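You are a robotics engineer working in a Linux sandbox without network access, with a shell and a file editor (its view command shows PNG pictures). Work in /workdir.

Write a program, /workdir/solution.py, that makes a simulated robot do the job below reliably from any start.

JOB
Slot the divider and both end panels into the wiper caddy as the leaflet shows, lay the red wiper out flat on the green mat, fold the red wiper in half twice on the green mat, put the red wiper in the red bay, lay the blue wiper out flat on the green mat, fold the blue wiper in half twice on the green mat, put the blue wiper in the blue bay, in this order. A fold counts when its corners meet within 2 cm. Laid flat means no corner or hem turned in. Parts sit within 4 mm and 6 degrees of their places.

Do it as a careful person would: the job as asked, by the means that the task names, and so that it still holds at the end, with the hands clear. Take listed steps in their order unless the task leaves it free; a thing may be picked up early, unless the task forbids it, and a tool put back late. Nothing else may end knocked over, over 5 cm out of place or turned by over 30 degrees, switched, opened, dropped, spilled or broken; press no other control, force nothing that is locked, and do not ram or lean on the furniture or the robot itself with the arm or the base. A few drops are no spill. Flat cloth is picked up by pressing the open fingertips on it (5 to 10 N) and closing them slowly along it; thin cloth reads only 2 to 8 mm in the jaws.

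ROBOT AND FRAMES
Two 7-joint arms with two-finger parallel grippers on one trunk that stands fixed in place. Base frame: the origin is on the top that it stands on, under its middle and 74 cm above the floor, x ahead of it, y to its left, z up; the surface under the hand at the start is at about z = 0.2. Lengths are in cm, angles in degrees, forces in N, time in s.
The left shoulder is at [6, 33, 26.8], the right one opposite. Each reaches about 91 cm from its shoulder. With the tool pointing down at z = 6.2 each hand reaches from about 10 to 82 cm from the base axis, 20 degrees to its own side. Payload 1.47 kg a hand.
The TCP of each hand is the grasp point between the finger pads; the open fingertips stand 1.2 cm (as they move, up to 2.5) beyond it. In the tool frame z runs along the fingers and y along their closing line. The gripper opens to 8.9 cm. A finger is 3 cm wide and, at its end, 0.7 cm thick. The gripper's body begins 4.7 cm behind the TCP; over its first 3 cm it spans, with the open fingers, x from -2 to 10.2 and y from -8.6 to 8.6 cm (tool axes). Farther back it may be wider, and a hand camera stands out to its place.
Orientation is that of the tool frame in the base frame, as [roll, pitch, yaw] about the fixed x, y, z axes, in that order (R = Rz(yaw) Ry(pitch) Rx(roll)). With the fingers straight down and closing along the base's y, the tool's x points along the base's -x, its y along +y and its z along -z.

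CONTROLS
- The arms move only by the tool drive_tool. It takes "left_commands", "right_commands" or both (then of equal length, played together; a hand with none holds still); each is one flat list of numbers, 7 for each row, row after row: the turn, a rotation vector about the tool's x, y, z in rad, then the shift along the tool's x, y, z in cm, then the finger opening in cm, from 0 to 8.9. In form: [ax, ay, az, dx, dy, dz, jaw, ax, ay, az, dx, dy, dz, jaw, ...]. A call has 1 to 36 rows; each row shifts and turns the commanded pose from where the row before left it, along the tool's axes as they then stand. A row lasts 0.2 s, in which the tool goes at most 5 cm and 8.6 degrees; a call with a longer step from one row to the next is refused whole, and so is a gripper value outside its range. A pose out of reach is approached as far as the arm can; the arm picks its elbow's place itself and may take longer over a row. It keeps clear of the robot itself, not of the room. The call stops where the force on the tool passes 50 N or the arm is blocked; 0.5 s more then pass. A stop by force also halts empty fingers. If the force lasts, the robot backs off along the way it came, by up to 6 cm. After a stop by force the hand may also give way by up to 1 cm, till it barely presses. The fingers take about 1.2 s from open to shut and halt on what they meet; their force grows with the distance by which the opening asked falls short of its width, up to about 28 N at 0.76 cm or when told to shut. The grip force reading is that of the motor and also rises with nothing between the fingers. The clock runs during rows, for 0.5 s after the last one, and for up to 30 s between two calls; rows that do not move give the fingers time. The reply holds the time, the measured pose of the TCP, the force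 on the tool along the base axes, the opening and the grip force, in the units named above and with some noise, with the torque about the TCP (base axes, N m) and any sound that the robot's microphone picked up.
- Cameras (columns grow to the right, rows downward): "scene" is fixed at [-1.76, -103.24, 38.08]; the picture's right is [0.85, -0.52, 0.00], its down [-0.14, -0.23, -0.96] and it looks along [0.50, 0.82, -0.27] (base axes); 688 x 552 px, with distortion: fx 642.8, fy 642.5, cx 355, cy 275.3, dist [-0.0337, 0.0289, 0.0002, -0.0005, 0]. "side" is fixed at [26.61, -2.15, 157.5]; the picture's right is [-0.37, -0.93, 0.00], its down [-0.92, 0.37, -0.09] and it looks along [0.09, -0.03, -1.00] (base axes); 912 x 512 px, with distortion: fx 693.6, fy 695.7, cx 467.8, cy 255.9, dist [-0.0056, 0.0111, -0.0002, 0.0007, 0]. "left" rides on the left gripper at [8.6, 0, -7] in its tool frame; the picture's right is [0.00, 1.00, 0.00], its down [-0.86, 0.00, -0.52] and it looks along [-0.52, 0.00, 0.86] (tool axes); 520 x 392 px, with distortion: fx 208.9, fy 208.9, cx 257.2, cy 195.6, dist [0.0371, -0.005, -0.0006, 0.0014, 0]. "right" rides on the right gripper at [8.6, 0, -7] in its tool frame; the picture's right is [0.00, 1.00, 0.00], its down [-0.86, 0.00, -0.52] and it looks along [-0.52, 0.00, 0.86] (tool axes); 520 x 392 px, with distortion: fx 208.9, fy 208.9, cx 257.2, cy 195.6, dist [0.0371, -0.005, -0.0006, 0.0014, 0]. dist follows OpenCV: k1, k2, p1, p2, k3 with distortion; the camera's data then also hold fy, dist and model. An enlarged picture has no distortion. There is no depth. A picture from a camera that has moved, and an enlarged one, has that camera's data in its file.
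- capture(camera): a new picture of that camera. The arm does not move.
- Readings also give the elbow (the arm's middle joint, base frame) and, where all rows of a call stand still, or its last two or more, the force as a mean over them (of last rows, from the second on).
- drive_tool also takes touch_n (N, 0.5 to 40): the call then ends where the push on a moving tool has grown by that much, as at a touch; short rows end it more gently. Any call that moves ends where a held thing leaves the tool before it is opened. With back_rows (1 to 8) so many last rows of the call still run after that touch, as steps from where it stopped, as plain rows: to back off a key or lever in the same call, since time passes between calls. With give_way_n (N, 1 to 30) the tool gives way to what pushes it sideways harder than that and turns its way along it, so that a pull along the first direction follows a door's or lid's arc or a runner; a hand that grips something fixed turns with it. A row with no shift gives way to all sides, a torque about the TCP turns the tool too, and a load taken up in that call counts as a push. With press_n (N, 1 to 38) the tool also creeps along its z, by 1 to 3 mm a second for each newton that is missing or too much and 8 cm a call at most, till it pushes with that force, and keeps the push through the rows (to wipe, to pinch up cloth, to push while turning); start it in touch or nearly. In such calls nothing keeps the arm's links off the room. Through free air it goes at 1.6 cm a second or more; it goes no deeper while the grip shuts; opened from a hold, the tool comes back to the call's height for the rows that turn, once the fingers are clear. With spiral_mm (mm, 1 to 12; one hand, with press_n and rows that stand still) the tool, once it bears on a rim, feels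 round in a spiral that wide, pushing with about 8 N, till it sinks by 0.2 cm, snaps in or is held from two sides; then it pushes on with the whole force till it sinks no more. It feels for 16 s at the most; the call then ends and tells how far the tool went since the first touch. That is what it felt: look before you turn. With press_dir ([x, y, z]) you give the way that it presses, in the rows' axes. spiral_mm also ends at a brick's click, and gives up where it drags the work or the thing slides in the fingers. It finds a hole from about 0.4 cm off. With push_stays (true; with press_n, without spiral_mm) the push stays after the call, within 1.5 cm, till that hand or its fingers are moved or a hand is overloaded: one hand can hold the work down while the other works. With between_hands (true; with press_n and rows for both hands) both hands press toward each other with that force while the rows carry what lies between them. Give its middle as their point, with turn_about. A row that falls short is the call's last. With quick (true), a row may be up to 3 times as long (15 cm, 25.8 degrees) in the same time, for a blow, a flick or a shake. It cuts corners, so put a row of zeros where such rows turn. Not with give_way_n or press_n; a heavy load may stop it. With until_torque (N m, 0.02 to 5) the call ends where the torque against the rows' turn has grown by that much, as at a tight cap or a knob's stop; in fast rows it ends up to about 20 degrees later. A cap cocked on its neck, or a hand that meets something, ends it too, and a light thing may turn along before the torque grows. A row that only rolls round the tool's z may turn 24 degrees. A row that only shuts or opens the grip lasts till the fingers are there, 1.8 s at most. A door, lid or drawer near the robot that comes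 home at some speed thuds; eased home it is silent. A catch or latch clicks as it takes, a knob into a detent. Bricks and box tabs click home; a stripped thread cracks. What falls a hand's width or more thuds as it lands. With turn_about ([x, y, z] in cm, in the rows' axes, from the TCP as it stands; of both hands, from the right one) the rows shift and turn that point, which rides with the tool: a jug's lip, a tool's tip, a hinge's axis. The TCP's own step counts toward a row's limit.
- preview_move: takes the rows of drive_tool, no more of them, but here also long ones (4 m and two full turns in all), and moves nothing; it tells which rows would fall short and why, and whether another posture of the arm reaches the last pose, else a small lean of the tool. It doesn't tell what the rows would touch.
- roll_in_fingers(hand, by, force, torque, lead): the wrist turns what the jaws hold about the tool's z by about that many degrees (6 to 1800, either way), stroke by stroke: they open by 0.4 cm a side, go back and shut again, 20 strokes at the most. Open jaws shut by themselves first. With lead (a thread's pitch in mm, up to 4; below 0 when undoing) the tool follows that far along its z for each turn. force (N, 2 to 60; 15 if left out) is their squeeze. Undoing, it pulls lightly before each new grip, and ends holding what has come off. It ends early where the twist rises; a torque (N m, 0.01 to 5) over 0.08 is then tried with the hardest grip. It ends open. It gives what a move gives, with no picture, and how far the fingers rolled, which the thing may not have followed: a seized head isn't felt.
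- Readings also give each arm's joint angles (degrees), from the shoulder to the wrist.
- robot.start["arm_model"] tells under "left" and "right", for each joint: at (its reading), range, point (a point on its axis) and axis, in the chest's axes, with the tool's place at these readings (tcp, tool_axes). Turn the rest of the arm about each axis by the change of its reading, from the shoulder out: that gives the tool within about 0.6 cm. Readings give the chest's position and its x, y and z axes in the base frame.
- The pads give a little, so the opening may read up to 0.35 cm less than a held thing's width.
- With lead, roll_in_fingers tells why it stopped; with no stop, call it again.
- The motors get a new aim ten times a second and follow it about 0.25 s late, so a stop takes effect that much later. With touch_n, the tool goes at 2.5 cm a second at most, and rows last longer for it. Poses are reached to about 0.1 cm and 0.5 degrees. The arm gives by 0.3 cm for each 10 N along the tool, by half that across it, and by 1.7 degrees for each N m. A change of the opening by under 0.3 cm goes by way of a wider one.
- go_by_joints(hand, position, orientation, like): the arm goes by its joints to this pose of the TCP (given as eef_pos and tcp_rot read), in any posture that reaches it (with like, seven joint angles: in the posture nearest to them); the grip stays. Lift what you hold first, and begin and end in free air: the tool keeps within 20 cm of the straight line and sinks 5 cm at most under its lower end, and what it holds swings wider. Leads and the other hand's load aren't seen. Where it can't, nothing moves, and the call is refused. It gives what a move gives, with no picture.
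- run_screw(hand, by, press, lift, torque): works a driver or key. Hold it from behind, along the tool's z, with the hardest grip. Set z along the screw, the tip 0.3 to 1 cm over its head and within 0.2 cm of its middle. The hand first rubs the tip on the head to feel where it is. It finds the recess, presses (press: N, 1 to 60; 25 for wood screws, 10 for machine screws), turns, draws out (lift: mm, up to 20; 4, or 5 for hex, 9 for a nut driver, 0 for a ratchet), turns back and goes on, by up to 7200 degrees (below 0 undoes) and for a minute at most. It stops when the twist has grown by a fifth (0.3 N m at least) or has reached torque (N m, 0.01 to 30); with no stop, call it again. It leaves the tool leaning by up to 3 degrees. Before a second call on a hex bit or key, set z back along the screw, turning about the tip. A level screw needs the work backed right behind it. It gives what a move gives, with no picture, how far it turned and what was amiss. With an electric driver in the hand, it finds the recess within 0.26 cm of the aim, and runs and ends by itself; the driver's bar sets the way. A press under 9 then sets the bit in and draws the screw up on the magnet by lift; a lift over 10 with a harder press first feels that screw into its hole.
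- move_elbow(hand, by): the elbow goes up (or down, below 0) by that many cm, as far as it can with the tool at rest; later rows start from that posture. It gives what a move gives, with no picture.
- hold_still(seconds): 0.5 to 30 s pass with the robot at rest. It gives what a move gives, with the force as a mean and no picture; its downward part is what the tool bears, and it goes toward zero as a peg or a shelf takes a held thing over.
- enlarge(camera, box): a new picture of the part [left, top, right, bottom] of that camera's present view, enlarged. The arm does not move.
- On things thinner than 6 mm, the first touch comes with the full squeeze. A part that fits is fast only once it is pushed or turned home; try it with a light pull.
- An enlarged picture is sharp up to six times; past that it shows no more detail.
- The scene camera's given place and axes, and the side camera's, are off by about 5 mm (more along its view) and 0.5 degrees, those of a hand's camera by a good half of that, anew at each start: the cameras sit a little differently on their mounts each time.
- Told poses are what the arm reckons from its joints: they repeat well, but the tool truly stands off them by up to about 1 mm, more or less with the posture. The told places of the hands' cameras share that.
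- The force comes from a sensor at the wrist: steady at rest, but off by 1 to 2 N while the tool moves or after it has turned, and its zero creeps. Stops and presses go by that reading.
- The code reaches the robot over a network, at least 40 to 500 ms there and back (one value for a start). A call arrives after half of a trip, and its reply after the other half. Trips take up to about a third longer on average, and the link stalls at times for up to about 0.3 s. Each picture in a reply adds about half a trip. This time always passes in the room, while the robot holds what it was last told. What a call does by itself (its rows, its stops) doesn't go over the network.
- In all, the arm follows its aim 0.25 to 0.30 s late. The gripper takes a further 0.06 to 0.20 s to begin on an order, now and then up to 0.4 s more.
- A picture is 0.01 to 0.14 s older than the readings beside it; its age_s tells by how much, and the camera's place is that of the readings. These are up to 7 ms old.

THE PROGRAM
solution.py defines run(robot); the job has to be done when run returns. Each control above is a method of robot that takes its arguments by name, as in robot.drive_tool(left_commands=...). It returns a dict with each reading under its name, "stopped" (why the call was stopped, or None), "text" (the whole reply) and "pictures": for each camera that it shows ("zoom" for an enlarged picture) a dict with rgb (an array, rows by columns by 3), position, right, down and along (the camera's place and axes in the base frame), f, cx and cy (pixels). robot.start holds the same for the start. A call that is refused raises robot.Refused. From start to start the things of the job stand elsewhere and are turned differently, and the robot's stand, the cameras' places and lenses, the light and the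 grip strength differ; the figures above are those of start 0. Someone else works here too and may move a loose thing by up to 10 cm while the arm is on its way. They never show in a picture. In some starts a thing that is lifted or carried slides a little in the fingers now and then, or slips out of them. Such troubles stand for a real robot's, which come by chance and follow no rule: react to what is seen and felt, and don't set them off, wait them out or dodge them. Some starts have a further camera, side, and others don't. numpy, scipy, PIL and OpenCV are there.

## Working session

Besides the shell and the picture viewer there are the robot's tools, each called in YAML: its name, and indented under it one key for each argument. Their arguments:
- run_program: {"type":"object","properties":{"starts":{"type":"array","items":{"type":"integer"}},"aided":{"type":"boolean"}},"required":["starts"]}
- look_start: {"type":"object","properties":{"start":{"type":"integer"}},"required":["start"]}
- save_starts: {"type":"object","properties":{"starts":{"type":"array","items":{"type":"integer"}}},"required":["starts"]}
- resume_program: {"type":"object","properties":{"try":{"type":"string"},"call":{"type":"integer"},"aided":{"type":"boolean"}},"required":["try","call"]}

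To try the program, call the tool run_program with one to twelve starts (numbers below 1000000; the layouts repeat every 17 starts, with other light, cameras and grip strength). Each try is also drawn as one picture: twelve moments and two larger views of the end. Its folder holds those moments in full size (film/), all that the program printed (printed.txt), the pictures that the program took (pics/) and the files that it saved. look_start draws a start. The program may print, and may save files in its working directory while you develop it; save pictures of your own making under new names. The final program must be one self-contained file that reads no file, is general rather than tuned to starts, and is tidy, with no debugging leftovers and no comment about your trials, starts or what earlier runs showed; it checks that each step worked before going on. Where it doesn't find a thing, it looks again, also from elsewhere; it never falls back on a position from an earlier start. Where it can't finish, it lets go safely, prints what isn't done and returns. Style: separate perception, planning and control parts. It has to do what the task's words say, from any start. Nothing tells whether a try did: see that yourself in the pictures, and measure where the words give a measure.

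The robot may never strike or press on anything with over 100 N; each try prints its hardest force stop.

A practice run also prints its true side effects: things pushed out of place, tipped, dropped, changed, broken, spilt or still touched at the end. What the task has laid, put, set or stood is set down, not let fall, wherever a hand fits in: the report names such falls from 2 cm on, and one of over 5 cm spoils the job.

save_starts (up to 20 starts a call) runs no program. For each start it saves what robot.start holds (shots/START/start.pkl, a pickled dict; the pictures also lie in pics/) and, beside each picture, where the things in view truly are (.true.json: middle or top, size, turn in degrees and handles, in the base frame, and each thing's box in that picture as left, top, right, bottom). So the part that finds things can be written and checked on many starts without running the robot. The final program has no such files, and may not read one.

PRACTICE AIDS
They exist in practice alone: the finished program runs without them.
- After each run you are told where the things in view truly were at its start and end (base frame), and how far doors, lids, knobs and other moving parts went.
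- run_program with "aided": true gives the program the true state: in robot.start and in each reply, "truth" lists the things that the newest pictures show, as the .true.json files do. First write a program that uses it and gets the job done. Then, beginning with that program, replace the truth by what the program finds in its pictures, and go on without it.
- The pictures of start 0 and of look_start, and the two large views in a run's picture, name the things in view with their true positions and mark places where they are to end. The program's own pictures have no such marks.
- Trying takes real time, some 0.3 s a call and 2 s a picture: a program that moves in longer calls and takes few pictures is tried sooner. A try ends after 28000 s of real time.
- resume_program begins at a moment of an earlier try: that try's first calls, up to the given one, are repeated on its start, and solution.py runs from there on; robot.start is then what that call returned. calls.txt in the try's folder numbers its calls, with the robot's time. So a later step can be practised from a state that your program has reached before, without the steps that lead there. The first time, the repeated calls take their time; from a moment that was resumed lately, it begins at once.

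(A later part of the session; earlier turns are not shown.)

```bash
cd /workdir; cat src/g_job.py
```

```text
# ---------------------------------------------------------------- the job: survey and assembly

class Job:
    def __init__(self, robot):
        self.rig, self.table = Rig(robot), Table()
        self.loose = []

    def retry(self, step, *arguments, tries=3):
        for attempt in range(tries):
            try:
                return step(*arguments)
            except Trouble as trouble:
                self.let_go()
                if attempt == tries - 1:
                    raise trouble

    def let_go(self):
        """Set down whatever the hands hold, open them and lift them clear."""
        rig = self.rig
        shut = [hand for hand in HANDS if rig.at[hand][6] < 2.0]
        holding = [hand for hand in shut if rig.opening(hand) > 0.08]
        steps = []
        if holding and self.table.mat:
            spot, _ = self.table.spot()
            middle = np.mean([rig.at[hand][:2] for hand in holding], 0)
            if max(rig.at[hand][2] for hand in holding) > 7:
                steps.append(lambda: rig.shift(holding, z=32.0, speed=2.5))
                steps.append(lambda: rig.shift(holding, spot.origin - middle, speed=2.5))
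            steps.append(lambda: rig.shift(holding, z=3.4, speed=0.5, touch_n=6.0))
        steps.append(lambda: shut and rig.shift(shut, jaw=3.5, rows=4))
        steps += [lambda hand=hand: rig.at[hand][2] < TRAVEL_HEIGHT and rig.shift([hand], z=TRAVEL_HEIGHT) for hand in HANDS]
        for step in steps:
            try:
                step()
            except Trouble:
                continue

    def survey(self):
        """Find the caddy, and by its labels the true place of each hand's camera."""
        rig, table, views = self.rig, self.table, []
        rig.travel({hand: viewpoint(hand, np.array([34.0, 30.0 * SIDE[hand]]), 44, 20 * SIDE[hand])
                    for hand in HANDS}, height=30.0)
        sightings = itertools.chain(
            (rig.view(hand, None) for hand in rig.eyes),
            (rig.look(table, (36.0, y), 44, box=None) for y in (-45.0, -15.0, 15.0, 45.0)))
        table.caddy = next(filter(None, map(find_caddy, sightings)), None)
        if table.caddy is None:
            raise Trouble("the caddy was not found")
        for hand in rig.eyes:
            stations = ((90, 27), (180, 36), (270, 27)) if hand == rig.eyes[0] else ((90, 32),)
            for turn, height in stations:
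                try:
                    views.append(rig.look(table, table.caddy.origin, height, [table.caddy.angle + SIDE[hand] * turn], [hand]))
                except Trouble:
                    continue
                if len(views) == 1:
                    table.caddy = find_caddy(views[0]) or table.caddy
        table.caddy, errors = fit_caddy(views, table.caddy, hands=sorted({view.hand for view in views}))
        rig.errors.update(errors)

    def look_over_mat(self, shift=0.0):
        """Measure the mat and find the panels that stand about."""
        rig, table = self.rig, self.table
        views = [rig.look(table, table.caddy.out([-9.0 + shift, 27.0 + 5 * k]), 40,
                          [table.caddy.angle + turn, table.caddy.angle + turn + 180], box=None)
                 for k, turn in enumerate((270, 0))]
        table.mat = find_mat(views, table.caddy)
        self.loose = find_panels(views, table.beside_caddy)

    def choose_panel(self, kind, slot):
        """A standing panel of a kind; for the far slot the farther one of two."""
        for shift in (0.0, -8.0, 6.0, -14.0, None):
            fitting = [p for p in self.loose if p.kind == kind and p.score > 0.42]
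            if fitting:
                return max(fitting[:2 if slot > 0 else 1], key=lambda p: p.frame.origin[0])
            if shift is not None:
                with contextlib.suppress(Trouble):
                    self.look_over_mat(shift)
        raise Trouble(f"no standing {kind} was found")

    def inspect(self, hand, panel, yaw):
        """Look down on a panel; gives it as it stands now."""
        view = self.rig.look(self.table, panel.frame.origin - 2.5 * along(yaw), panel.top + 19.0,
                             [yaw, yaw + 180, yaw + 90, yaw - 90], [hand])
        return measure_panel(view, panel)

    def is_seated(self, kind, slot):
        """Look into the caddy, take up where it stands now, and tell whether the panel sits in its slot."""
        rig, table = self.rig, self.table
        view = rig.look(table, table.caddy.out([0.5 * slot, 0.0]), 33.0, [table.caddy.angle + 90, table.caddy.angle + 270])
        caddy = follow_caddy(view, table.caddy, "red" if slot < 0 else "blue")
        table.caddy, _ = fit_caddy([view], caddy)
        goal = seated(table, kind, slot)
        found = measure_panel(view, goal)
        return (found.score > 0.3 and norm(found.frame.origin - goal.frame.origin) < 0.6
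                and abs(wrap(found.frame.angle - goal.frame.angle, 180)) < 3)

    def plan_insertion(self, panel, slot, ends):
        rig, goal = self.rig, seated(self.table, panel.kind, slot)
        for (hand, take, put, pitch, offset), end in itertools.product(insertions(self.table, panel, slot), ends):
            pick, place = panel_grip(hand, panel, take, pitch, offset), panel_grip(hand, goal, put, pitch, offset)
            way = way_into_slot(place, goal, end)
            rig.make_room(hand, [pick, place])
            if rig.can({hand: route(hand, rig.at[hand], pick) + route(hand, pick, way[0], place[2] + CARRY_OVER) + way[1:]}):
                return hand, (take, pitch, offset), pick, way
        raise Trouble(f"the {panel.kind} is out of reach")

    def insert(self, kind, slot, ends):
        rig, panel = self.rig, self.choose_panel(kind, slot)
        others, self.loose = [p for p in self.loose if p is not panel], []
        hand, hold, pick, way = self.plan_insertion(panel, slot, ends)
        panel = self.inspect(hand, panel, pick[3])
        if panel.score < 0.42:
            raise Trouble(f"the {kind} has been moved")
        pick = panel_grip(hand, panel, *hold)
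        rig.make_room(hand, [pick, way[0]])
        rig.take_panel(hand, pick)
        if not rig.slot_panel(hand, way):
            rig.stand_panel(hand, pick)
            raise Trouble(f"the {kind} does not go into its slot")
        rig.release_panel(hand)
        self.loose = others

    def fit_panel(self, kind, slot):
        for ends in ((1, -1), (-1, 1)) * 3:
            try:
                self.insert(kind, slot, ends)
            except Trouble:
                self.let_go()
            if self.retry(self.is_seated, kind, slot):
                return
        raise Trouble(f"a {kind} is not in its slot")

    def assemble(self):
        for kind, slot in SLOTS:
            self.fit_panel(kind, slot)

    # ------------------------------------------------------------ the job: laying a wiper flat

    def see_wiper(self, colour):
        """The wiper's outline from above, looked for round the mat if it is not where it was."""
        rig, table = self.rig, self.table
        spot, _ = table.spot()
        beside = [table.mat.frame.out([x, 14.0]) for x in (12.0, 26.0)]
        places = [table.sighted[colour]] if colour in table.sighted else []
        for place in places + beside + [spot.origin, table.mat.frame.out([15.0, 30.0])]:
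            outline = None
            for height in (40, 40, 48):
                try:
                    view = rig.look(table, place, height, spot.angle + np.arange(0, 360, 90), box=None)
                except Trouble:
                    break
                outline = find_wiper(view, colour, table.beside_caddy)
                if outline is None:
                    break
                if outline.whole and norm(outline.middle - place) < 8:
                    outline = find_wiper(rig.view(view.hand, view.box_round(outline)), colour, table.beside_caddy) or outline
                    break
                place = outline.middle
            if outline is not None:
                table.sighted[colour] = outline.middle
                return outline
        raise Trouble(f"the {colour} wiper was not found")

    def workable(self, grips, paths):
        """Whether both hands get to their grips and along their paths."""
        rig, table = self.rig, self.table
        poses = [(hand, p) for hand in HANDS for p in [grips[hand], *paths[hand]]]
        if not all(table.roomy(p) and twist(hand, p) < 174 for hand, p in poses):
            return False
        return rig.can({hand: route(hand, rig.at[hand], moved(grips[hand], dz=6.0)) + [grips[hand]] + paths[hand]
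                        for hand in HANDS})

    def draw_out(self, colour, tips):
        """Hang the wiper from one tip and lay it out along the mat; gives the way to the end that trailed."""
        rig, table = self.rig, self.table
        for pinch in map(tip_pinch, tips):
            options = []
            for hand, flip, direction in itertools.product(HANDS, (90, -90), (1, -1)):
                yaw = wound(hand, pinch.place, heading(pinch.outward) + flip)
                grip = pose(pinch.place, TIP_ON_CLOTH, yaw, pinch.width)
                way = kite_way(table, hand, grip, pinch.outward, direction)
                if strain(hand, grip) == 0 and all(table.roomy(p) and twist(hand, p) < 160 for p in [grip, *way]):
                    cost = (abs(way[-1][3] - yaw) + abs(yaw - rig.at[hand][3]) + 3 * norm(way[3][4:6])
                            + 10 * norm(way[-1][4:6]) + 2 * norm(pinch.place - SHOULDER[hand]))
                    options.append((cost, hand, grip, way, direction * along(table.mat.frame.angle + 90)))
            for _, hand, grip, way, ahead in sorted(options, key=lambda option: option[0]):
                rig.make_room(hand, way)
                if rig.can({hand: route(hand, rig.at[hand], grip) + way}):
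                    rig.pinch({hand: grip})
                    table.sighted[colour], table.trail = (way[4][:2] + way[-1][:2]) / 2, None
                    rig.move({hand: way[:4]}, speed=3.5)
                    rig.move({hand: way[4:]}, speed=2.2)
                    rig.smooth_out({hand: ahead}, pinch.width - 0.4, 1.5 * ahead)
                    table.trail = -ahead
                    return
        raise Trouble("no tip of the wiper is in reach")

    def plan_spread(self, first, second, is_hem):
        """The hold on two tips and the way to lay the wiper from them, or None if the arms can't."""
        spot, room = self.table.spot(WIPER if is_hem else 1.4 * WIPER)
        direction = -1 if is_hem and second.point[1] < first.point[1] else 1
        styles = ((7, 15), (4, 15), (4, 28), (1.5, 28), (0, 35)) if direction > 0 else ((5, 0), (3, 0), (1, 0))
        for (drag, lean), hold in itertools.product(styles, abreast(pair_pinches(first, second, is_hem))):
            if abs(hold.frame.angle - spot.angle) > 65:
                break
            held = min(pinch.held for pinch in hold.pinches.values())
            way, slide = laying_way(room, direction, held, drag, WIPER / 2 if is_hem else WIPER / 2 - 3)
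            paths = [hold.lifting(spot, way[0][0], lean), hold.paths(spot, way, lean),
                     hold.paths(spot, [(way[-1][0] + direction * (slide + 2), 3.2)])]
            if self.workable(hold.grips(), {hand: sum((part[hand] for part in paths), []) for hand in HANDS}):
                return hold, way, lean, direction * slide * along(spot.angle), spot
        return None

    def hang(self, hold, frame, x, most, lean=0.0):
        """Let the pinched wiper hang free and taut between the hands."""
        paths = hold.lifting(frame, x, lean)
        self.rig.move({hand: path[:1] for hand, path in paths.items()}, speed=2.0)
        self.rig.move({hand: path[1:] for hand, path in paths.items()}, speed=2.5, turn=5.0)
        hold.spread = self.rig.tauten(most)

    def spread(self, colour, hold, way, lean, slide, spot):
        rig, table = self.rig, self.table
        rig.pinch(hold.grips())
        table.sighted[colour], table.trail = spot.origin, None
        self.hang(hold, spot, way[0][0], np.clip((WIPER * 1.3 - hold.gap()) / 2, 1.0, 5.0), lean)
        rig.move(hold.paths(spot, way[1:], lean), speed=1.8)
        rig.smooth_out(hold.outward(spot), min(pinch.width for pinch in hold.pinches.values()) - 0.2, slide)
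        table.trail = -unit(slide)

    def slide_sheet(self, colour, sheet, by):
        """Draw an open wiper along by the corners of its leading hem, which also rolls out the trailing one."""
        spot, _ = self.table.spot()
        leading = {"left": 2, "right": 1} if by > 0 else {"left": 3, "right": 0}
        corners = {hand: sheet.corners[k] for hand, k in leading.items()}
        x = np.mean([spot.into(corner.point)[0] for corner in corners.values()]) + by
        y = np.mean([spot.into(corner.point)[1] for corner in corners.values()])
        y -= np.clip(y, -abs(by) / 4, abs(by) / 4)
        starts, ways = {}, {}
        for hand, corner in corners.items():
            place = corner.point + 2.4 * corner.inward
            starts[hand] = fingertips_at(hand, place, TIP_ON_CLOTH, 270 * SIDE[hand] + spot.angle, 0.4,
                                         leaning(along(spot.angle), -6.0 * (by > 0)))
            ways[hand] = spot.out([x, y + SIDE[hand] * WIPER / 2]) - corner.point
        if not self.workable(starts, {hand: [moved(starts[hand], ways[hand])] for hand in HANDS}):
            raise Trouble("the hem of the wiper is out of reach")
        self.rig.stroke(starts, ways)
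        self.table.sighted[colour] = sheet.frame.origin + by * along(spot.angle)

    def flatten(self, colour, rounds=24):
        """Work on the wiper till it lies flat on the mat; gives it as it lies."""
        table, spreads, slid = self.table, 0, False
        spot, _ = table.spot()
        table.trail = None
        for attempt in range(rounds):
            try:
                outline = self.see_wiper(colour)
                sheet = read_sheet(outline)
                x, y = spot.into(sheet.frame.origin)
                square = sheet.open and abs(sheet.frame.angle - spot.angle) < 12 and abs(y) < 3
                if square and sheet.flat and table.on_mat(outline):
                    return sheet
                if square and sheet.flat and abs(x) > 1:
                    self.slide_sheet(colour, sheet, -x)
                elif square and table.trail is not None and not slid and sheet.size[1] > WIPER - 1.2:
                    slid = True
                    by = np.clip(2 * (WIPER - sheet.size[0]) + 1.0, 2.0, 6.0)
                    self.slide_sheet(colour, sheet, max((WIPER - sheet.size[0]) / 2 - x, 1.0) if table.trail[0] > 0 else -by)
                else:
                    pairs = tip_pairs(outline, table.trail) if spreads < 6 else []
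                    plan = next(filter(None, (self.plan_spread(*pair) for pair in pairs[:4])), None)
                    spreads, slid = spreads + 1 if plan else 0, False
                    if plan:
                        self.spread(colour, *plan)
                    else:
                        self.draw_out(colour, likely_corners(outline, table.trail, attempt))
            except Trouble:
                self.let_go()
        raise Trouble(f"the {colour} wiper does not come to lie flat")

    # ------------------------------------------------------------ the job: folding and stowing

    def landed_end(self, colour, hold, frame, width):
        """The frame of the hanging wiper's lower end, which lies on the mat near the given frame."""
        rig, corners = self.rig, {}
        rig.shift(HANDS)
        for hand in HANDS:
            side = np.sign(hold.offset(hand))
            view = rig.view(hand if hand in rig.eyes else OTHER[hand], None)
            outline = find_wiper(view, colour, lambda xy: norm(xy - frame.out([8.0, 0.0])) < 30)
            if outline is None:
                raise Trouble("the wiper is not in sight")
            corners[side] = outline.farthest(along(frame.angle + 180 - 45 * side), frame.out([0, side * width / 2]), 8.0)
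        if abs(norm(corners[1].point - corners[-1].point) - width) > 2.5:
            raise Trouble("the lower end of the wiper did not land straight")
        landed = edge_frame(corners[1], corners[-1])
        return Frame(landed.origin, frame.angle + wrap(landed.angle - frame.angle))

    def fold(self, colour, options, width, short, skew=0.0):
        """Hang the wiper from one end, lay the lower half down and double the upper half back on it."""
        rig = self.rig
        for hold, frame in options:
            paths = hold.lifting(frame, 0.0), hold.paths(frame, FOLD_OUT + ((9.0, 3.4),))
            if self.workable(hold.grips(), {hand: paths[0][hand] + paths[1][hand] for hand in HANDS}):
                break
        else:
            raise Trouble("the hands do not reach the end of the wiper")
        self.take_end(hold)
        self.table.sighted[colour] = frame.out([12.0, 0.0])
        self.hang(hold, frame, 0.0, 1.5)
        rig.move(hold.paths(frame, FOLD_OUT), speed=1.5)
        end = self.landed_end(colour, hold, Frame(frame.out([6.0, 0.0]), frame.angle), width)
        pinch, end.origin = hold.pinches["left"], end.out([0.0, skew])
        rig.move(hold.paths(end, [(pinch.held - 0.3 + short + x, z) for x, z in FOLD_BACK]), speed=1.5)
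        rig.smooth_out(hold.outward(end), pinch.width - 0.2)
        self.table.sighted[colour] = end.out([WIPER / 4, 0.0])
        return end

    def take_end(self, hold):
        self.rig.pinch(hold.grips())

    def fold_once(self, colour, sheet):
        spot, room = self.table.spot()
        options = [(hold, Frame(spot.out([shift - room, 0.0]), spot.angle))
                   for shift in (-2.5, -0.5, 1.5, 3.5) for hold in hem_holds(sheet.corners[3], sheet.corners[0])]
        return self.fold(colour, options, WIPER, STRIP, SKEW)

    def fold_again(self, colour, outline):
        table = self.table
        mat, (low, high) = table.mat.frame, table.free_span()
        corners = outline.box(outline.turn())
        x, middle = mat.into(outline.middle)[0], mat.into([35.0, 0.0])[1]
        options = []
        for side, first, second in ((1, corners[2], corners[3]), (-1, corners[0], corners[1])):
            y = np.clip(middle + 12 * side, *((low + 28.0, high + 2.0) if side > 0 else (low + 1.0, high - 24.0)))
            frame = Frame(mat.out([x, y]), mat.angle - 90 * side)
            options += [(hold, frame) for hold in end_holds(first, second)]
        return self.fold(colour, options, norm(corners[2].point - corners[3].point), 0.0)

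    def stow(self, colour, outline, outward):
        """Take the folded wiper by its spine and lay it into its bay."""
        rig, table = self.rig, self.table
        corners = outline.box(outline.turn())
        first, second = max(zip(corners, corners[1:] + corners[:1]), key=lambda side: (side[0].point + side[1].point) @ outward)
        spine = edge_frame(first, second)
        outward = -along(spine.angle)
        for hand, grip, way, ahead in stowing_ways(table, colour, spine.origin, outward):
            rig.make_room(hand, way)
            if rig.can({hand: route(hand, rig.at[hand], grip) + way}):
                rig.sweep_up(hand, grip, outward)
                rig.move({hand: way[:2]}, speed=2.0)
                rig.move({hand: way[2:3]}, speed=2.0, turn=5.0)
                rig.move({hand: way[3:]}, speed=1.2)
                rig.shift([hand], 1.2 * ahead, jaw=3.0, rows=5)
                rig.shift([hand], z=TRAVEL_HEIGHT + 3)
                return
        raise Trouble(f"the {colour} bay is out of reach")
```

```bash
cd /workdir; cat src/d_cloth.py; ls src; ls runs | tail -15
```

```text
# ---------------------------------------------------------------- perception: wipers

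STEP = 0.25


@dataclass
class Corner:
    """A tip of an outline. Its arms point away from it, forward and backward along the outline."""
    index: int
    point: np.ndarray
    forward: np.ndarray
    backward: np.ndarray
    roughness: float

    @property
    def angle(self):
        return float((heading(self.backward) - heading(self.forward)) % 360)

    @property
    def inward(self):
        return along(heading(self.forward) + self.angle / 2)

    @property
    def doubt(self):
        """Near 0 for a square, crisp tip such as a corner of the cloth itself."""
        return abs(self.angle - 88) / 25 + self.roughness / 0.25


class Outline:
    """A wiper's silhouette on the table, counter-clockwise in even steps."""

    def __init__(self, points, whole=True):
        if cv2.contourArea(np.float32(points), oriented=True) < 0:
            points = points[::-1]
        points = ndimage.gaussian_filter1d(points, 0.8, axis=0, mode="wrap")
        closed = np.concatenate([points, points[:1]])
        way = np.concatenate([[0], np.cumsum(norm(np.diff(closed, axis=0)))])
        stations = np.arange(0, way[-1], STEP)
        self.points = np.stack([np.interp(stations, way, closed[:, k]) for k in (0, 1)], -1)
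        self.whole, self.area = whole, area_of(points)
        self.middle = (points.min(0) + points.max(0)) / 2

    def stretch(self, start, end):
        return self.points[np.arange(start, end + 1) % len(self.points)]

    def between(self, a, b):
        return self.stretch(a.index, a.index + (b.index - a.index) % len(self.points))

    def corner(self, index, arm=3.0):
        n, tip = int(arm / STEP), self.points[index]
        arms = self.stretch(index + 2, index + n), self.stretch(index - n, index - 2)
        lines = [fit_line(points) for points in arms]
        lines = [(p, d * np.sign((p - tip) @ d)) for p, d in lines]
        roughness = max(np.abs((points - p) @ across(d)).max() for points, (p, d) in zip(arms, lines))
        point = crossing(*lines) if abs(lines[0][1] @ across(lines[1][1])) > 0.2 else tip
        blunt = norm(point - tip)
        return Corner(index, point if blunt < 0.5 else tip, lines[0][1], lines[1][1],
                      roughness + max(0.0, min(blunt, 1.5) - 0.25))

    def corners(self, widest=140):
        """The convex tips."""
        turn = sum(wrap(heading(np.roll(self.points, -n, 0) - self.points)
                        - heading(self.points - np.roll(self.points, n, 0))) for n in (3, 7)) / 2
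        peaks = (turn == ndimage.maximum_filter1d(turn, 13, mode="wrap")) & (turn > 30)
        return [c for c in map(self.corner, np.flatnonzero(peaks)) if c.angle < widest]

    def farthest(self, direction, near=None, within=6.0):
        """The corner that stands out most in a direction, if need be among the points near a place."""
        reach = self.points @ direction
        if near is not None:
            reach = np.where(norm(self.points - near) < within, reach, -np.inf)
            if not np.isfinite(reach.max()):
                raise Trouble("the wiper is not where it was laid")
        return self.corner(int(reach.argmax()))

    def box(self, angle):
        """The four corners of a roughly oblong outline, counter-clockwise from the near right one."""
        return [self.farthest(along(angle + turn)) for turn in (225, 315, 45, 135)]

    def turn(self):
        return float(wrap(cv2.minAreaRect(np.float32(self.points))[2], 90))


def find_wiper(view, colour, allowed, z=0.45):
    """The largest patch of the colour whose middle is at an allowed place, or None."""
    mask = cv2.morphologyEx(np.uint8(view.tint(colour) > TINT_LEAST[colour]), cv2.MORPH_CLOSE, np.ones((3, 3)))
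    found = [view.ground(blob, z) for blob in blobs(cv2.morphologyEx(mask, cv2.MORPH_OPEN, np.ones((2, 2))), 150)]
    found = [points for points in found if area_of(points) > 25 and allowed(np.median(points, 0))]
    if not found:
        return None
    points = max(found, key=area_of)
    return Outline(points, bool(view.shows(lift(points, z), margin=3).all()))


@dataclass
class Sheet:
    """An outline read as a wiper lying open."""
    corners: list
    frame: Frame
    shortfall: np.ndarray
    cover: float
    dent: float

    @property
    def size(self):
        """Its mean length along x and along y."""
        points = self.frame.into([c.point for c in self.corners])
        return np.abs(points).mean(0) * 2

    @property
    def open(self):
        """All four corners and all hems are out."""
        return (self.cover > 0.84 and self.dent < 1.6 and norm(self.shortfall).max() < 2.6
                and all(abs(c.angle - 90) < 22 and c.roughness < 0.45 for c in self.corners))

    @property
    def flat(self):
        return self.open and self.cover > 0.955 and self.dent < 0.9 and norm(self.shortfall).max() < 0.9


def read_sheet(outline):
    corners = outline.box(outline.turn())
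    points = np.array([c.point for c in corners])
    square = np.array([[-1, -1], [1, -1], [1, 1], [-1, 1]]) * WIPER / 2
    offsets = points - points.mean(0)
    frame = Frame(points.mean(0), float(np.mean(wrap(heading(offsets) - heading(square)))))
    dent = max(np.abs((outline.between(a, b) - a.point) @ across(unit(b.point - a.point))).max()
               for a, b in zip(corners, corners[1:] + corners[:1]))
    return Sheet(corners, frame, frame.out(square) - points, outline.area / WIPER ** 2, float(dent))


def hems(outline):
    """Pairs of tips that may be the two ends of one hem, as (doubt, first, second), likeliest first."""
    found = []
    for a, b in itertools.permutations(outline.corners(), 2):
        length, edge = norm(b.point - a.point), outline.between(a, b)
        if 0.7 * WIPER < length < WIPER + 2 and len(edge) * STEP < 1.45 * WIPER:
            u = unit(b.point - a.point)
            bulge = (edge - a.point) @ -across(u)
            skew = abs(wrap(heading(a.forward) - heading(u))) + abs(wrap(heading(b.backward) - heading(-u)))
            found.append((abs(length - WIPER + 0.5) / 2 + max(bulge.max(), -0.5 * bulge.min()) / 2 + skew / 60
                          + (min(a.doubt, 3) + min(b.doubt, 3)) / 2, a, b))
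    return sorted(found, key=lambda hem: hem[0])


def likely_corners(outline, trail, attempt):
    """The tips, those first that are most likely corners of the cloth; what trailed in a lay is one."""
    def doubt(tip):
        offset = tip.point - outline.middle
        return tip.doubt - norm(offset) / 6 - (0 if trail is None else offset @ trail)

    tips = sorted(outline.corners(), key=doubt)
    return tips[attempt // 2 % 2 if trail is None else 0:] + tips[:1]


def tip_pairs(outline, trail):
    """Pairs of tips to hang the wiper from next, as (first, second, whether a hem joins them), best first."""
    found = hems(outline) if outline.area > 0.42 * WIPER ** 2 else []
    tips = outline.corners()
    if trail is None or len(tips) < 2:
        return [(a, b, True) for doubt, a, b in found if doubt < 3]
    tail = max(tips, key=lambda tip: tip.point @ trail)
    if abs(trail[0]) > 0.5:
        found = [(doubt + ((tail.point - a.point) @ trail + (tail.point - b.point) @ trail) / 25, a, b) for doubt, a, b in found
                 if max(a.point @ trail, b.point @ trail) > tail.point @ trail - 3]
        likely = [(a, b, True) for doubt, a, b in sorted(found, key=lambda hem: hem[0]) if doubt < 7]
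    else:
        likely = [(a, b, True) for doubt, a, b in found if doubt < 2]
    others = sorted(tips, key=lambda tip: -norm(tip.point - tail.point))[:2]
    return likely + [(tail, tip, False) for tip in others if norm(tip.point - tail.point) > 25]
a_head.py
b_view.py
c_things.py
d_cloth.py
e_plan.py
f_rig.py
g_job.py
x_base.py
z_dev.py
026_start7
026_start8
026_start9
027_start0
027_start1
027_start12
027_start14
027_start16
027_start2
027_start3
027_start4
027_start5
027_start6
027_start7
027_start9
```

```bash
cd /workdir; for s in 4 12 16; do echo == $s; grep -E "VARIANT|see_wiper|TRUE \[\[|plan_spread|check_pinch|tauten|TROUBLE|slide|draw_out|Error|Traceback|File|!" runs/027_start$s/log.txt | sed -n '/VARIANT/,$p' | cut -c1-210; done
```

```text
== 4
 387.9 VARIANT red (4.4, 2.8) 1.0 V1 (-7.0, 23.0)
 393.6   see_wiper #37 l cover 0.159 dent 5.0 size [4.0, 18.1] short 13.0 open False flat False mat False whole True
         TRUE [[29.9, 32.9, 0.1], [28.5, 42.2, 0.1], [25.5, 51.0, 0.1], [27.3, 38.0, 2.9]] open 0.16 top 7.0 sides [9.4, 9.3, 13.4, 6.4] max 18.6
 393.6 > draw_out red
 408.2   check_pinch {'left': 0.51}
 434.6   see_wiper #40 l cover 0.226 dent 3.3 size [7.3, 18.7] short 11.8 open False flat False mat True whole True
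         TRUE [[32.4, -0.9, 0.7], [36.9, 8.5, 0.3], [32.9, 19.6, 0.3], [38.2, 11.9, 0.3]] open 0.23 top 4.9 sides [10.4, 11.8, 9.3, 14.1] max 20.5
 434.6 > draw_out red
 443.6   check_pinch {'left': 0.26}
 465.2   see_wiper #42 l cover 0.516 dent 5.9 size [11.2, 25.2] short 9.8 open False flat False mat True whole True
         TRUE [[31.5, -11.3, 0.3], [33.7, 2.9, 0.3], [35.7, 17.8, 1.0], [27.9, 11.7, 0.3]] open 0.52 top 3.4 sides [14.4, 15.0, 9.9, 23.3] max 29.4
 465.2   plan_spread [35.5, 17.7] [34.8, -14.4] off 0.2 4.5 ang 96 115 lean 15 land -20.8 end 2.2 w [4.6, 4.6] yaws [169.7, -155.2]
 479.0   check_pinch {'left': 0.32, 'right': 0.29}
 486.1   tauten 0.8 gap 27.2
 486.1    peek hang #43 TRUE [[7.3, -17.3, 28.0], [15.0, -3.4, 15.7], [11.6, 15.6, 26.9], [12.0, -0.7, 8.0]] open 0.25 top 29.9 sides [20.1, 22.3, 25.0, 26.4] max 33.2
 505.0   see_wiper #45 l cover 0.636 dent 2.0 size [17.9, 26.6] short 10.0 open False flat False mat True whole True
         TRUE [[34.7, -15.4, 0.3], [30.4, -2.9, 0.3], [37.6, 17.6, 1.4], [17.5, 0.5, 0.3]] open 0.64 top 2.8 sides [13.2, 21.8, 26.4, 23.4] max 33.1
 505.0   plan_spread [37.5, 17.8] [17.2, 0.4] off 0.3 0.3 ang 86 96 lean 0 land 14.4 end -10.3 w [4.4, 4.4] yaws [220.6, -139.4]
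 519.6   check_pinch {'left': 1.09, 'right': 0.29}
 526.2   tauten 0.6 gap 24.4
 526.2    peek hang #46 TRUE [[46.2, -11.6, 4.0], [46.3, 13.0, 6.2], [45.0, 14.3, 25.9], [45.8, -13.3, 26.0]] open 0.08 top 28.7 sides [24.7, 19.8, 27.6, 22.1] max 33.9
 535.6       ! stops so far: 1 | stopped in row 6 (left hand): the arm was blocked; the commanded pose is now the measured one
 538.0   TROUBLE in spread stopped in row 6 (left hand): the arm was blocked; the commanded pose is now the measured one
 538.0       ! stops so far: 1
 540.0       ! stops so far: 1
 541.3       ! stops so far: 1
 545.5       ! stops so far: 1
 547.6       ! stops so far: 1
 548.4   see_wiper #48 r cover 0.832 dent 1.9 size [23.7, 27.1] short 3.1 open False flat False mat True whole True
         TRUE [[41.1, -13.6, 1.3], [39.4, 12.5, 1.3], [16.9, 13.3, 0.3], [18.5, -12.8, 0.3]] open 0.82 top 2.8 sides [26.2, 22.5, 26.1, 22.6] max 36.2
 548.4   plan_spread [16.1, -13.0] [41.2, -14.2] off 2.5 0.6 ang 83 96 NONE
 548.4   plan_spread [41.2, -14.2] [39.8, 12.7] off 0.6 0.4 ang 96 97 lean 15 land -20.8 end 6.0 w [4.4, 4.4] yaws [273.1, -266.9]
 548.4       ! stops so far: 1
 555.2       ! stops so far: 1
 556.7       ! stops so far: 1
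 557.9       ! stops so far: 1
 563.5       ! stops so far: 1
 565.2   check_pinch {'left': 0.26, 'right': 0.32}
 565.2       ! stops so far: 1
 566.2       ! stops so far: 1
 570.6       ! stops so far: 1
 572.3   tauten 0.9 gap 25.3
 572.3    peek hang #49 TRUE [[11.4, -13.0, 26.4], [11.2, 14.5, 26.0], [9.9, 16.0, 5.3], [11.4, -11.4, 4.4]] open 0.08 top 28.8 sides [27.5, 20.8, 27.5, 22.1] max 35.9
 572.3       ! stops so far: 1
 578.1       ! stops so far: 1
 579.3       ! stops so far: 1
 581.9       ! stops so far: 1
 583.7       ! stops so far: 1
 584.7       ! stops so far: 1
 588.4       ! stops so far: 1
 591.2       ! stops so far: 1
 592.1   see_wiper #51 l cover 0.922 dent 1.4 size [26.0, 27.5] short 1.3 open True flat False mat True whole True
         TRUE [[40.5, -12.7, 0.3], [45.1, 14.2, 0.3], [18.3, 15.3, 0.9], [18.0, -12.4, 0.3]] open 0.92 top 2.1 sides [27.3, 26.8, 27.7, 22.5] max 38.0
 592.1 > slide_sheet red -4.031130908882268
 592.1   TROUBLE in slide_sheet the hem of the wiper is out of reach
 592.1       ! stops so far: 1
 593.6       ! stops so far: 1
 594.5   see_wiper #53 l cover 0.921 dent 1.4 size [26.0, 27.5] short 1.3 open True flat False mat True whole True
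         TRUE [[40.5, -12.7, 0.3], [45.1, 14.2, 0.3], [18.3, 15.3, 0.9], [18.0, -12.4, 0.3]] open 0.92 top 2.1 sides [27.3, 26.8, 27.7, 22.5] max 38.0
 594.5   plan_spread [18.2, 15.3] [18.1, -12.5] off 0.1 0.1 ang 95 94 lean 0 land 14.4 end -10.3 w [4.4, 4.4] yaws [269.8, -90.2]
 594.5       ! stops so far: 1
 600.7       ! stops so far: 1
 602.1       ! stops so far: 1
 603.3       ! stops so far: 2, the hardest at 50 N | stopped in row 1 (left hand): the force on the tool passed its limit at 50 N (the readings are from after the stop); the commanded pose is now the measured 
 605.3   TROUBLE in spread stopped in row 1 (left hand): the force on the tool passed its limit at 50 N (the readings are from after the stop); the commanded pose is now the measured one
 605.3       ! stops so far: 2, the hardest at 50 N
 606.3       ! stops so far: 2, the hardest at 50 N
 608.5       ! stops so far: 2, the hardest at 50 N
 609.7       ! stops so far: 2, the hardest at 50 N
 610.9       ! stops so far: 2, the hardest at 50 N
 613.9       ! stops so far: 2, the hardest at 50 N
 616.0       ! stops so far: 2, the hardest at 50 N
 616.8   see_wiper #55 r cover 0.850 dent 1.1 size [23.1, 28.0] short 3.1 open False flat False mat True whole True
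         TRUE [[40.3, -13.1, 0.3], [44.4, 14.0, 0.3], [18.8, 14.7, 0.3], [19.6, -12.5, 0.3]] open 0.86 top 2.6 sides [27.4, 25.6, 27.2, 20.7] max 36.3
 616.8   plan_spread [44.4, 13.8] [19.8, 15.5] off 0.2 1.3 ang 95 83 NONE
 616.8   plan_spread [19.8, 15.5] [20.5, -13.2] off 1.3 1.1 ang 83 95 lean 0 land 14.4 end -10.3 w [4.4, 4.4] yaws [271.4, -88.6]
 616.8       ! stops so far: 2, the hardest at 50 N
 620.5       ! stops so far: 2, the hardest at 50 N
 621.9       ! stops so far: 2, the hardest at 50 N
 623.1       ! stops so far: 2, the hardest at 50 N
 628.7       ! stops so far: 2, the hardest at 50 N | stopped in row 3 (right hand): the held thing left the tool; the commanded pose is now the measured one
 629.9   TROUBLE in check_pinch stopped in row 3 (right hand): the held thing left the tool; the commanded pose is now the measured one
 629.9   TROUBLE in spread stopped in row 3 (right hand): the held thing left the tool; the commanded pose is now the measured one
 629.9       ! stops so far: 2, the hardest at 50 N
 630.7       ! stops so far: 2, the hardest at 50 N
 632.9       ! stops so far: 2, the hardest at 50 N
 634.1       ! stops so far: 2, the hardest at 50 N
 635.4   TROUBLE in flatten the red wiper does not come to lie flat
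 635.4       ! stops so far: 2, the hardest at 50 N
 638.4       ! stops so far: 2, the hardest at 50 N
 640.5       ! stops so far: 2, the hardest at 50 N
 641.3   see_wiper #57 r cover 0.787 dent 1.7 size [22.7, 27.5] short 2.8 open False flat False mat True whole True
         TRUE [[40.3, -12.5, 0.3], [43.4, 14.4, 0.4], [19.9, 14.9, 0.3], [19.9, -12.3, 0.3]] open 0.8 top 2.7 sides [27.1, 23.5, 27.2, 20.4] max 35.6
== 12
 534.2 VARIANT red (4.0, 3.0) 1.0 V2 (-13.0, 23.0)
 539.0   see_wiper #45 l cover 0.186 dent 4.2 size [6.5, 15.6] short 12.7 open False flat False mat False whole True
         TRUE [[32.9, 30.8, 0.1], [32.4, 41.0, 0.1], [27.8, 48.3, 0.1], [28.5, 31.5, 1.0]] open 0.19 top 5.8 sides [10.2, 8.6, 16.8, 4.5] max 18.2
 539.0 > draw_out red
 548.9   check_pinch {'left': 0.35}
 569.1   see_wiper #47 l cover 0.313 dent 5.3 size [2.3, 34.4] short 14.2 open False flat False mat True whole True
         TRUE [[34.2, -10.1, 0.3], [32.5, 9.8, 0.3], [34.2, 23.9, 1.2], [35.8, 15.8, 1.5]] open 0.33 top 4.1 sides [20.0, 14.2, 8.3, 26.0] max 34.0
 569.1   plan_spread [33.9, 24.2] [37.5, -11.1] off 0.4 3.5 ang 41 90 lean 15 land -20.8 end 2.2 w [4.6, 4.6] yaws [187.7, -140.6]
 582.9   check_pinch {'left': 0.29, 'right': 0.24}
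 590.5   tauten 1.6 gap 32.4
 590.5    peek hang #48 TRUE [[14.2, -12.6, 28.9], [15.3, 10.6, 17.8], [16.4, 23.4, 26.6], [13.6, 12.4, 24.7]] open 0.21 top 29.7 sides [25.7, 15.6, 11.5, 25.4] max 36.1
 609.8   see_wiper #50 l cover 0.318 dent 8.0 size [1.8, 37.5] short 14.2 open False flat False mat True whole True
         TRUE [[41.7, -13.4, 0.3], [31.1, 10.5, 0.3], [39.7, 25.2, 0.9], [37.1, 12.3, 0.5]] open 0.34 top 2.6 sides [26.1, 17.0, 13.2, 26.1] max 38.7
 609.8   plan_spread [31.0, 10.3] [42.0, -13.3] off 0.2 0.3 ang 93 48 lean 15 land -20.8 end 2.2 w [4.6, 4.6] yaws [244.0, -157.6]
 623.5   check_pinch {'left': 0.29, 'right': 0.29}
 630.3   tauten 0.0 gap 20.2
 630.3    peek hang #51 TRUE [[15.4, -5.9, 26.6], [14.9, 16.7, 26.3], [21.9, 18.4, 4.1], [17.7, 8.7, 9.6]] open 0.18 top 29.2 sides [22.6, 23.3, 11.9, 22.5] max 33.7
 648.8   see_wiper #53 r cover 0.571 dent 3.1 size [20.5, 20.4] short 8.8 open False flat False mat False whole True
         TRUE [[37.6, -7.5, 0.3], [37.2, 18.3, 0.5], [20.2, 19.7, 0.2], [28.1, 6.4, 0.4]] open 0.57 top 3.2 sides [25.8, 17.1, 15.5, 16.8] max 32.3
 648.8   plan_spread [42.1, 18.4] [19.7, 19.5] off 4.9 0.5 ang 93 88 NONE
 648.8   plan_spread [19.7, 19.5] [37.4, -7.5] off 0.5 0.2 ang 88 65 lean 15 land -20.8 end 2.2 w [4.6, 4.6] yaws [229.6, -198.8]
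 662.9   check_pinch {'left': 0.16, 'right': 0.24}
 671.6   tauten 2.7 gap 32.6
 671.6    peek hang #54 TRUE [[15.3, -10.0, 27.4], [19.7, 2.6, 14.3], [18.0, 23.2, 25.9], [19.2, 2.6, 11.6]] open 0.18 top 29.6 sides [18.7, 23.7, 25.1, 20.6] max 33.3
 691.1   see_wiper #56 l cover 0.359 dent 11.5 size [2.5, 35.3] short 13.7 open False flat False mat True whole True
         TRUE [[40.0, -13.2, 1.4], [33.7, 2.7, 0.8], [43.2, 22.8, 0.7], [30.3, 2.4, 0.3]] open 0.37 top 3.4 sides [17.1, 22.2, 24.1, 18.4] max 36.1
 691.1 > draw_out red
 705.0   check_pinch {'left': 0.32}
 727.8   see_wiper #58 l cover 0.472 dent 5.2 size [11.0, 26.0] short 10.2 open False flat False mat True whole True
         TRUE [[27.0, 3.6, 0.3], [36.5, -4.8, 0.3], [41.3, 5.3, 0.3], [36.1, 23.9, 0.3]] open 0.47 top 3.6 sides [12.7, 11.2, 19.3, 22.2] max 28.7
 727.8   plan_spread [36.1, -6.6] [32.9, 24.8] off 1.8 3.3 ang 72 116 lean 15 land -20.8 end 2.2 w [4.6, 4.6] yaws [204.7, -177.7]
 742.3   check_pinch {'left': 0.4, 'right': 1.09}
 749.4   tauten 0.6 gap 26.2
 749.4    peek hang #59 TRUE [[13.1, 8.9, 14.2], [16.0, -7.7, 28.2], [19.1, 1.6, 18.2], [18.9, 20.0, 26.0]] open 0.27 top 30.5 sides [21.9, 14.0, 20.0, 17.2] max 27.9
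 767.9   see_wiper #61 r cover 0.432 dent 2.2 size [13.8, 23.6] short 10.9 open False flat False mat True whole True
         TRUE [[28.4, 5.5, 0.3], [41.7, -10.0, 0.6], [37.7, 1.3, 0.3], [43.4, 20.8, 0.3]] open 0.43 top 4.2 sides [20.4, 12.0, 20.3, 21.4] max 30.8
 767.9   plan_spread [28.2, 6.6] [42.7, -10.4] off 1.2 1.1 ang 133 51 lean 0 land 14.3 end -10.4 w [4.0, 4.6] yaws [130.2, -168.8]
 781.9   check_pinch {'left': 0.24, 'right': 1.15}
 788.6   tauten 0.7 gap 19.2
 788.6    peek hang #62 TRUE [[49.9, 17.6, 24.5], [49.9, -3.7, 28.8], [50.2, -5.9, 13.9], [49.7, 15.2, 6.4]] open 0.13 top 30.0 sides [21.7, 15.1, 22.4, 18.3] max 29.3
 808.5   see_wiper #64 l cover 0.594 dent 3.7 size [19.5, 23.9] short 6.7 open False flat False mat True whole True
         TRUE [[22.1, 16.9, 0.3], [22.7, -6.1, 1.1], [38.8, -3.9, 0.3], [43.7, 17.3, 0.3]] open 0.59 top 3.9 sides [23.0, 16.3, 21.8, 21.6] max 31.5
 808.5   plan_spread [43.6, 17.6] [21.2, 17.7] off 0.3 1.2 ang 104 86 NONE
 808.5   plan_spread [38.9, -5.3] [43.6, 17.6] off 1.4 0.3 ang 85 104 lean 15 land -20.8 end 6.0 w [4.0, 4.0] yaws [258.3, -281.7]
 824.0   check_pinch {'left': 0.29, 'right': 0.29}
 831.4   tauten 1.4 gap 22.7
 831.4    peek hang #65 TRUE [[15.9, 18.4, 5.7], [13.8, -7.0, 5.9], [15.9, -6.3, 25.5], [16.3, 17.9, 25.0]] open 0.07 top 28.9 sides [25.5, 19.7, 24.2, 19.3] max 31.7
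 843.8   TROUBLE in flatten the red wiper does not come to lie flat
 850.6   see_wiper #67 l cover 0.874 dent 1.1 size [23.9, 26.7] short 2.5 open True flat False mat True whole True
         TRUE [[24.7, 18.4, 1.2], [25.2, -7.7, 1.4], [46.2, -6.2, 0.4], [48.2, 17.9, 0.6]] open 0.86 top 2.1 sides [26.1, 21.1, 24.2, 23.5] max 34.4
 863.4       ! stopped in row 3 (right hand): the held thing left the tool; the commanded pose is now the measured one
 864.8   TROUBLE in check_pinch stopped in row 3 (right hand): the held thing left the tool; the commanded pose is now the measured one
 864.8   TROUBLE in fold_once stopped in row 3 (right hand): the held thing left the tool; the commanded pose is now the measured one
 864.8 Traceback (most recent call last):
  File "solution.py", line 1704, in run
  File "solution.py", line 1762, in experiment
    STATE['fold'] = 1; job.fold_once(colour, sheet); o = job.see_wiper(colour); peek('fold1', lift(o.middle, 0))
  File "solution.py", line 1648, in g
  File "solution.py", line 1574, in fold_once
  File "solution.py", line 1556, in fold
  File "solution.py", line 1724, in take_end
  File "solution.py", line 1211, in pinch
    self.check_pinch(grips)
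  File "solution.py", line 1648, in g
  File "solution.py", line 1223, in check_pinch
  File "solution.py", line 1124, in shift
  File "solution.py", line 1739, in _move
  File "solution.py", line 1120, in move
== 16
 390.0 VARIANT red (3.4, 3.2) 1.0 V4 (-13.0, 23.0)
 396.2   see_wiper #33 l cover 0.163 dent 1.9 size [16.3, 6.6] short 13.5 open False flat False mat False whole True
         TRUE [[34.9, 24.5, 0.1], [30.6, 37.2, 0.1], [25.6, 42.6, 0.1], [31.2, 30.5, 2.5]] open 0.17 top 7.2 sides [13.4, 7.4, 13.5, 7.4] max 20.3
 396.2 > draw_out red
 406.9   check_pinch {'left': 0.53}
 428.3   see_wiper #35 l cover 0.418 dent 3.4 size [11.0, 26.3] short 10.7 open False flat False mat True whole True
         TRUE [[37.9, -19.2, 0.3], [43.5, -7.6, 1.3], [43.4, 9.8, 0.8], [34.0, 1.7, 3.5]] open 0.42 top 3.5 sides [12.9, 17.4, 12.7, 21.5] max 29.5
 428.3   plan_spread [43.5, 10.0] [41.0, -21.6] off 0.2 3.9 ang 83 68 lean 15 land -20.8 end 2.2 w [4.6, 4.6] yaws [169.9, -306.8]
 442.7   check_pinch {'left': 0.25, 'right': 0.95}
 452.3   tauten 3.7 gap 34.0
 452.3    peek hang #36 TRUE [[15.5, -20.0, 26.1], [21.9, -30.2, 13.9], [16.1, -20.5, 1.2], [17.9, -33.0, 9.4]] open 0.13 top 29.7 sides [17.1, 17.0, 15.1, 21.3] max 24.9
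 475.6   see_wiper #39 l cover 0.412 dent 3.4 size [27.3, 10.1] short 11.4 open False flat False mat False whole True
         TRUE [[41.9, -21.4, 0.3], [27.1, -21.1, 0.3], [14.8, -9.3, 0.4], [20.0, -23.4, 0.1]] open 0.42 top 3.8 sides [14.8, 17.0, 15.0, 22.0] max 29.7
 475.6   plan_spread [14.9, -9.2] [44.4, -22.9] off 0.2 3.0 ang 93 82 NONE
 475.6   plan_spread [14.9, -9.2] [45.4, -17.7] off 0.2 5.1 ang 93 114 NONE
 475.6 > draw_out red
 489.4   check_pinch {'left': 0.28}
 512.2   see_wiper #41 l cover 0.401 dent 3.0 size [9.6, 24.7] short 12.7 open False flat False mat True whole True
         TRUE [[31.7, -14.3, 2.6], [40.7, -4.7, 1.3], [32.2, 11.7, 0.4], [30.0, -1.2, 0.3]] open 0.4 top 3.3 sides [13.2, 18.5, 13.1, 13.4] max 26.1
 512.2   plan_spread [31.2, -14.7] [35.9, 16.5] off 0.7 6.1 ang 109 83 lean 15 land -20.8 end 2.2 w [4.6, 4.6] yaws [194.5, -193.0]
 527.6   check_pinch {'left': 0.31, 'right': 0.2}
 534.6   tauten 0.2 gap 25.4
 534.6    peek hang #42 TRUE [[18.5, -16.3, 27.2], [18.2, -8.2, 13.5], [10.7, 9.5, 25.7], [11.7, 5.8, 14.6]] open 0.26 top 29.8 sides [15.9, 22.8, 11.7, 26.3] max 27.0
 554.8   see_wiper #44 r cover 0.495 dent 3.8 size [13.3, 27.1] short 10.0 open False flat False mat True whole True
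         TRUE [[38.7, -15.8, 0.3], [31.6, -8.6, 1.1], [37.9, 16.6, 0.3], [27.2, 6.4, 0.3]] open 0.5 top 3.2 sides [10.1, 26.0, 14.8, 25.0] max 32.4
 554.8   plan_spread [27.1, 6.2] [38.1, -17.9] off 0.2 2.2 ang 96 86 lean 0 land 14.8 end -10.1 w [3.4, 3.4] yaws [294.4, -245.6]
 569.8   check_pinch {'left': 0.17, 'right': 0.28}
 577.0   tauten 0.8 gap 24.8
 577.0    peek hang #45 TRUE [[51.6, -12.6, 23.4], [50.2, -11.3, 6.9], [50.9, 14.2, 5.9], [49.2, 13.6, 26.3]] open 0.13 top 28.4 sides [16.6, 25.5, 20.5, 26.5] max 32.0
 586.9       ! stops so far: 1 | stopped in row 6 (left hand): the arm was blocked; the commanded pose is now the measured one
 589.3   TROUBLE in spread stopped in row 6 (left hand): the arm was blocked; the commanded pose is now the measured one
 589.3       ! stops so far: 1
 591.5       ! stops so far: 1
 593.7       ! stops so far: 1
 597.8       ! stops so far: 1
 601.4       ! stops so far: 1
 602.3   see_wiper #47 r cover 0.789 dent 2.3 size [23.8, 24.8] short 3.2 open False flat False mat True whole True
         TRUE [[24.4, -11.6, 0.3], [45.1, -11.1, 0.3], [47.0, 14.4, 0.5], [21.6, 11.7, 0.3]] open 0.79 top 2.8 sides [20.7, 25.6, 25.5, 23.5] max 34.4
 602.3   plan_spread [46.1, -11.0] [46.6, 14.5] off 1.0 0.4 ang 122 95 lean 15 land -20.8 end 6.0 w [3.4, 3.4] yaws [269.0, -271.0]
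 602.3       ! stops so far: 1
 606.5       ! stops so far: 1
 608.1       ! stops so far: 1
 609.4       ! stops so far: 1
 615.1       ! stops so far: 1
 616.5   check_pinch {'left': 0.28, 'right': 0.25}
 616.5       ! stops so far: 1
 617.6       ! stops so far: 1
 622.1       ! stops so far: 1
 623.5   tauten 0.3 gap 22.8
 623.5    peek hang #48 TRUE [[16.6, -13.0, 4.4], [16.5, -14.1, 26.4], [16.4, 12.9, 24.9], [16.0, 13.3, 6.2]] open 0.08 top 28.7 sides [22.0, 27.0, 18.7, 26.4] max 34.0
 623.5       ! stops so far: 1
 629.5       ! stops so far: 1
 630.8       ! stops so far: 1
 634.1       ! stops so far: 1
 636.0       ! stops so far: 1
 637.2       ! stops so far: 1
 641.1       ! stops so far: 1
 643.8       ! stops so far: 1
 644.7   see_wiper #50 r cover 0.927 dent 1.5 size [25.0, 27.3] short 1.4 open False flat False mat True whole True
         TRUE [[22.4, -13.1, 0.3], [48.0, -13.6, 0.3], [47.9, 12.6, 0.3], [24.5, 13.8, 0.3]] open 0.92 top 2.4 sides [25.6, 26.2, 23.4, 27.0] max 36.2
 644.7   plan_spread [24.3, 13.9] [22.5, -13.0] off 0.2 0.2 ang 92 112 lean 0 land 14.8 end -10.1 w [3.4, 3.4] yaws [266.2, -93.8]
 644.7       ! stops so far: 1
 652.2       ! stops so far: 1
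 653.7       ! stops so far: 1
 655.1       ! stops so far: 1
 660.9       ! stops so far: 1 | stopped in row 3 (left hand): the held thing left the tool; the commanded pose is now the measured one
 662.4   TROUBLE in check_pinch stopped in row 3 (left hand): the held thing left the tool; the commanded pose is now the measured one
 662.4   TROUBLE in spread stopped in row 3 (left hand): the held thing left the tool; the commanded pose is now the measured one
 662.4       ! stops so far: 1
 663.4       ! stops so far: 1
 665.9       ! stops so far: 1
 667.2       ! stops so far: 1
 668.6       ! stops so far: 1
 671.9       ! stops so far: 1
 674.2       ! stops so far: 1
 675.1   see_wiper #52 r cover 0.879 dent 1.1 size [24.2, 27.2] short 2.0 open False flat False mat True whole True
         TRUE [[22.3, -13.3, 0.3], [47.4, -14.3, 0.3], [47.9, 12.2, 0.3], [24.9, 13.5, 0.3]] open 0.87 top 2.6 sides [25.1, 26.5, 23.0, 26.9] max 36.1
 675.1   plan_spread [24.9, 13.5] [22.7, -13.6] off 0.1 0.5 ang 84 102 lean 0 land 14.8 end -10.1 w [3.4, 3.4] yaws [265.6, -94.4]
 675.1       ! stops so far: 1
 679.8       ! stops so far: 1
 681.4       ! stops so far: 1
 682.7       ! stops so far: 1
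 688.4       ! stops so far: 1
 689.7   check_pinch {'left': 0.28, 'right': 0.25}
 689.7       ! stops so far: 1
 691.0       ! stops so far: 1
 696.0       ! stops so far: 1
 697.5   tauten 0.3 gap 24.4
 697.5    peek hang #53 TRUE [[51.3, -13.7, 24.9], [51.1, -12.7, 6.2], [51.7, 14.2, 5.6], [51.3, 13.8, 24.5]] open 0.09 top 28.6 sides [18.7, 26.9, 18.9, 27.5] max 33.9
 697.5       ! stops so far: 1
 703.3       ! stops so far: 1
 704.6       ! stops so far: 1
 707.4       ! stops so far: 2 | stopped in row 6 (left hand): the arm was blocked; the commanded pose is now the measured one
 709.8   TROUBLE in spread stopped in row 6 (left hand): the arm was blocked; the commanded pose is now the measured one
 709.8       ! stops so far: 2
 712.0       ! stops so far: 2
 714.1   TROUBLE in flatten the red wiper does not come to lie flat
 714.1       ! stops so far: 2
 717.4       ! stops so far: 2
 719.9       ! stops so far: 2
 720.8   see_wiper #55 r cover 0.820 dent 2.5 size [23.6, 27.1] short 2.5 open False flat False mat True whole True
         TRUE [[20.7, -13.2, 0.3], [45.1, -13.7, 0.3], [46.2, 13.5, 0.6], [24.1, 12.5, 0.3]] open 0.82 top 3.0 sides [24.4, 27.2, 22.1, 25.9] max 36.9
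```

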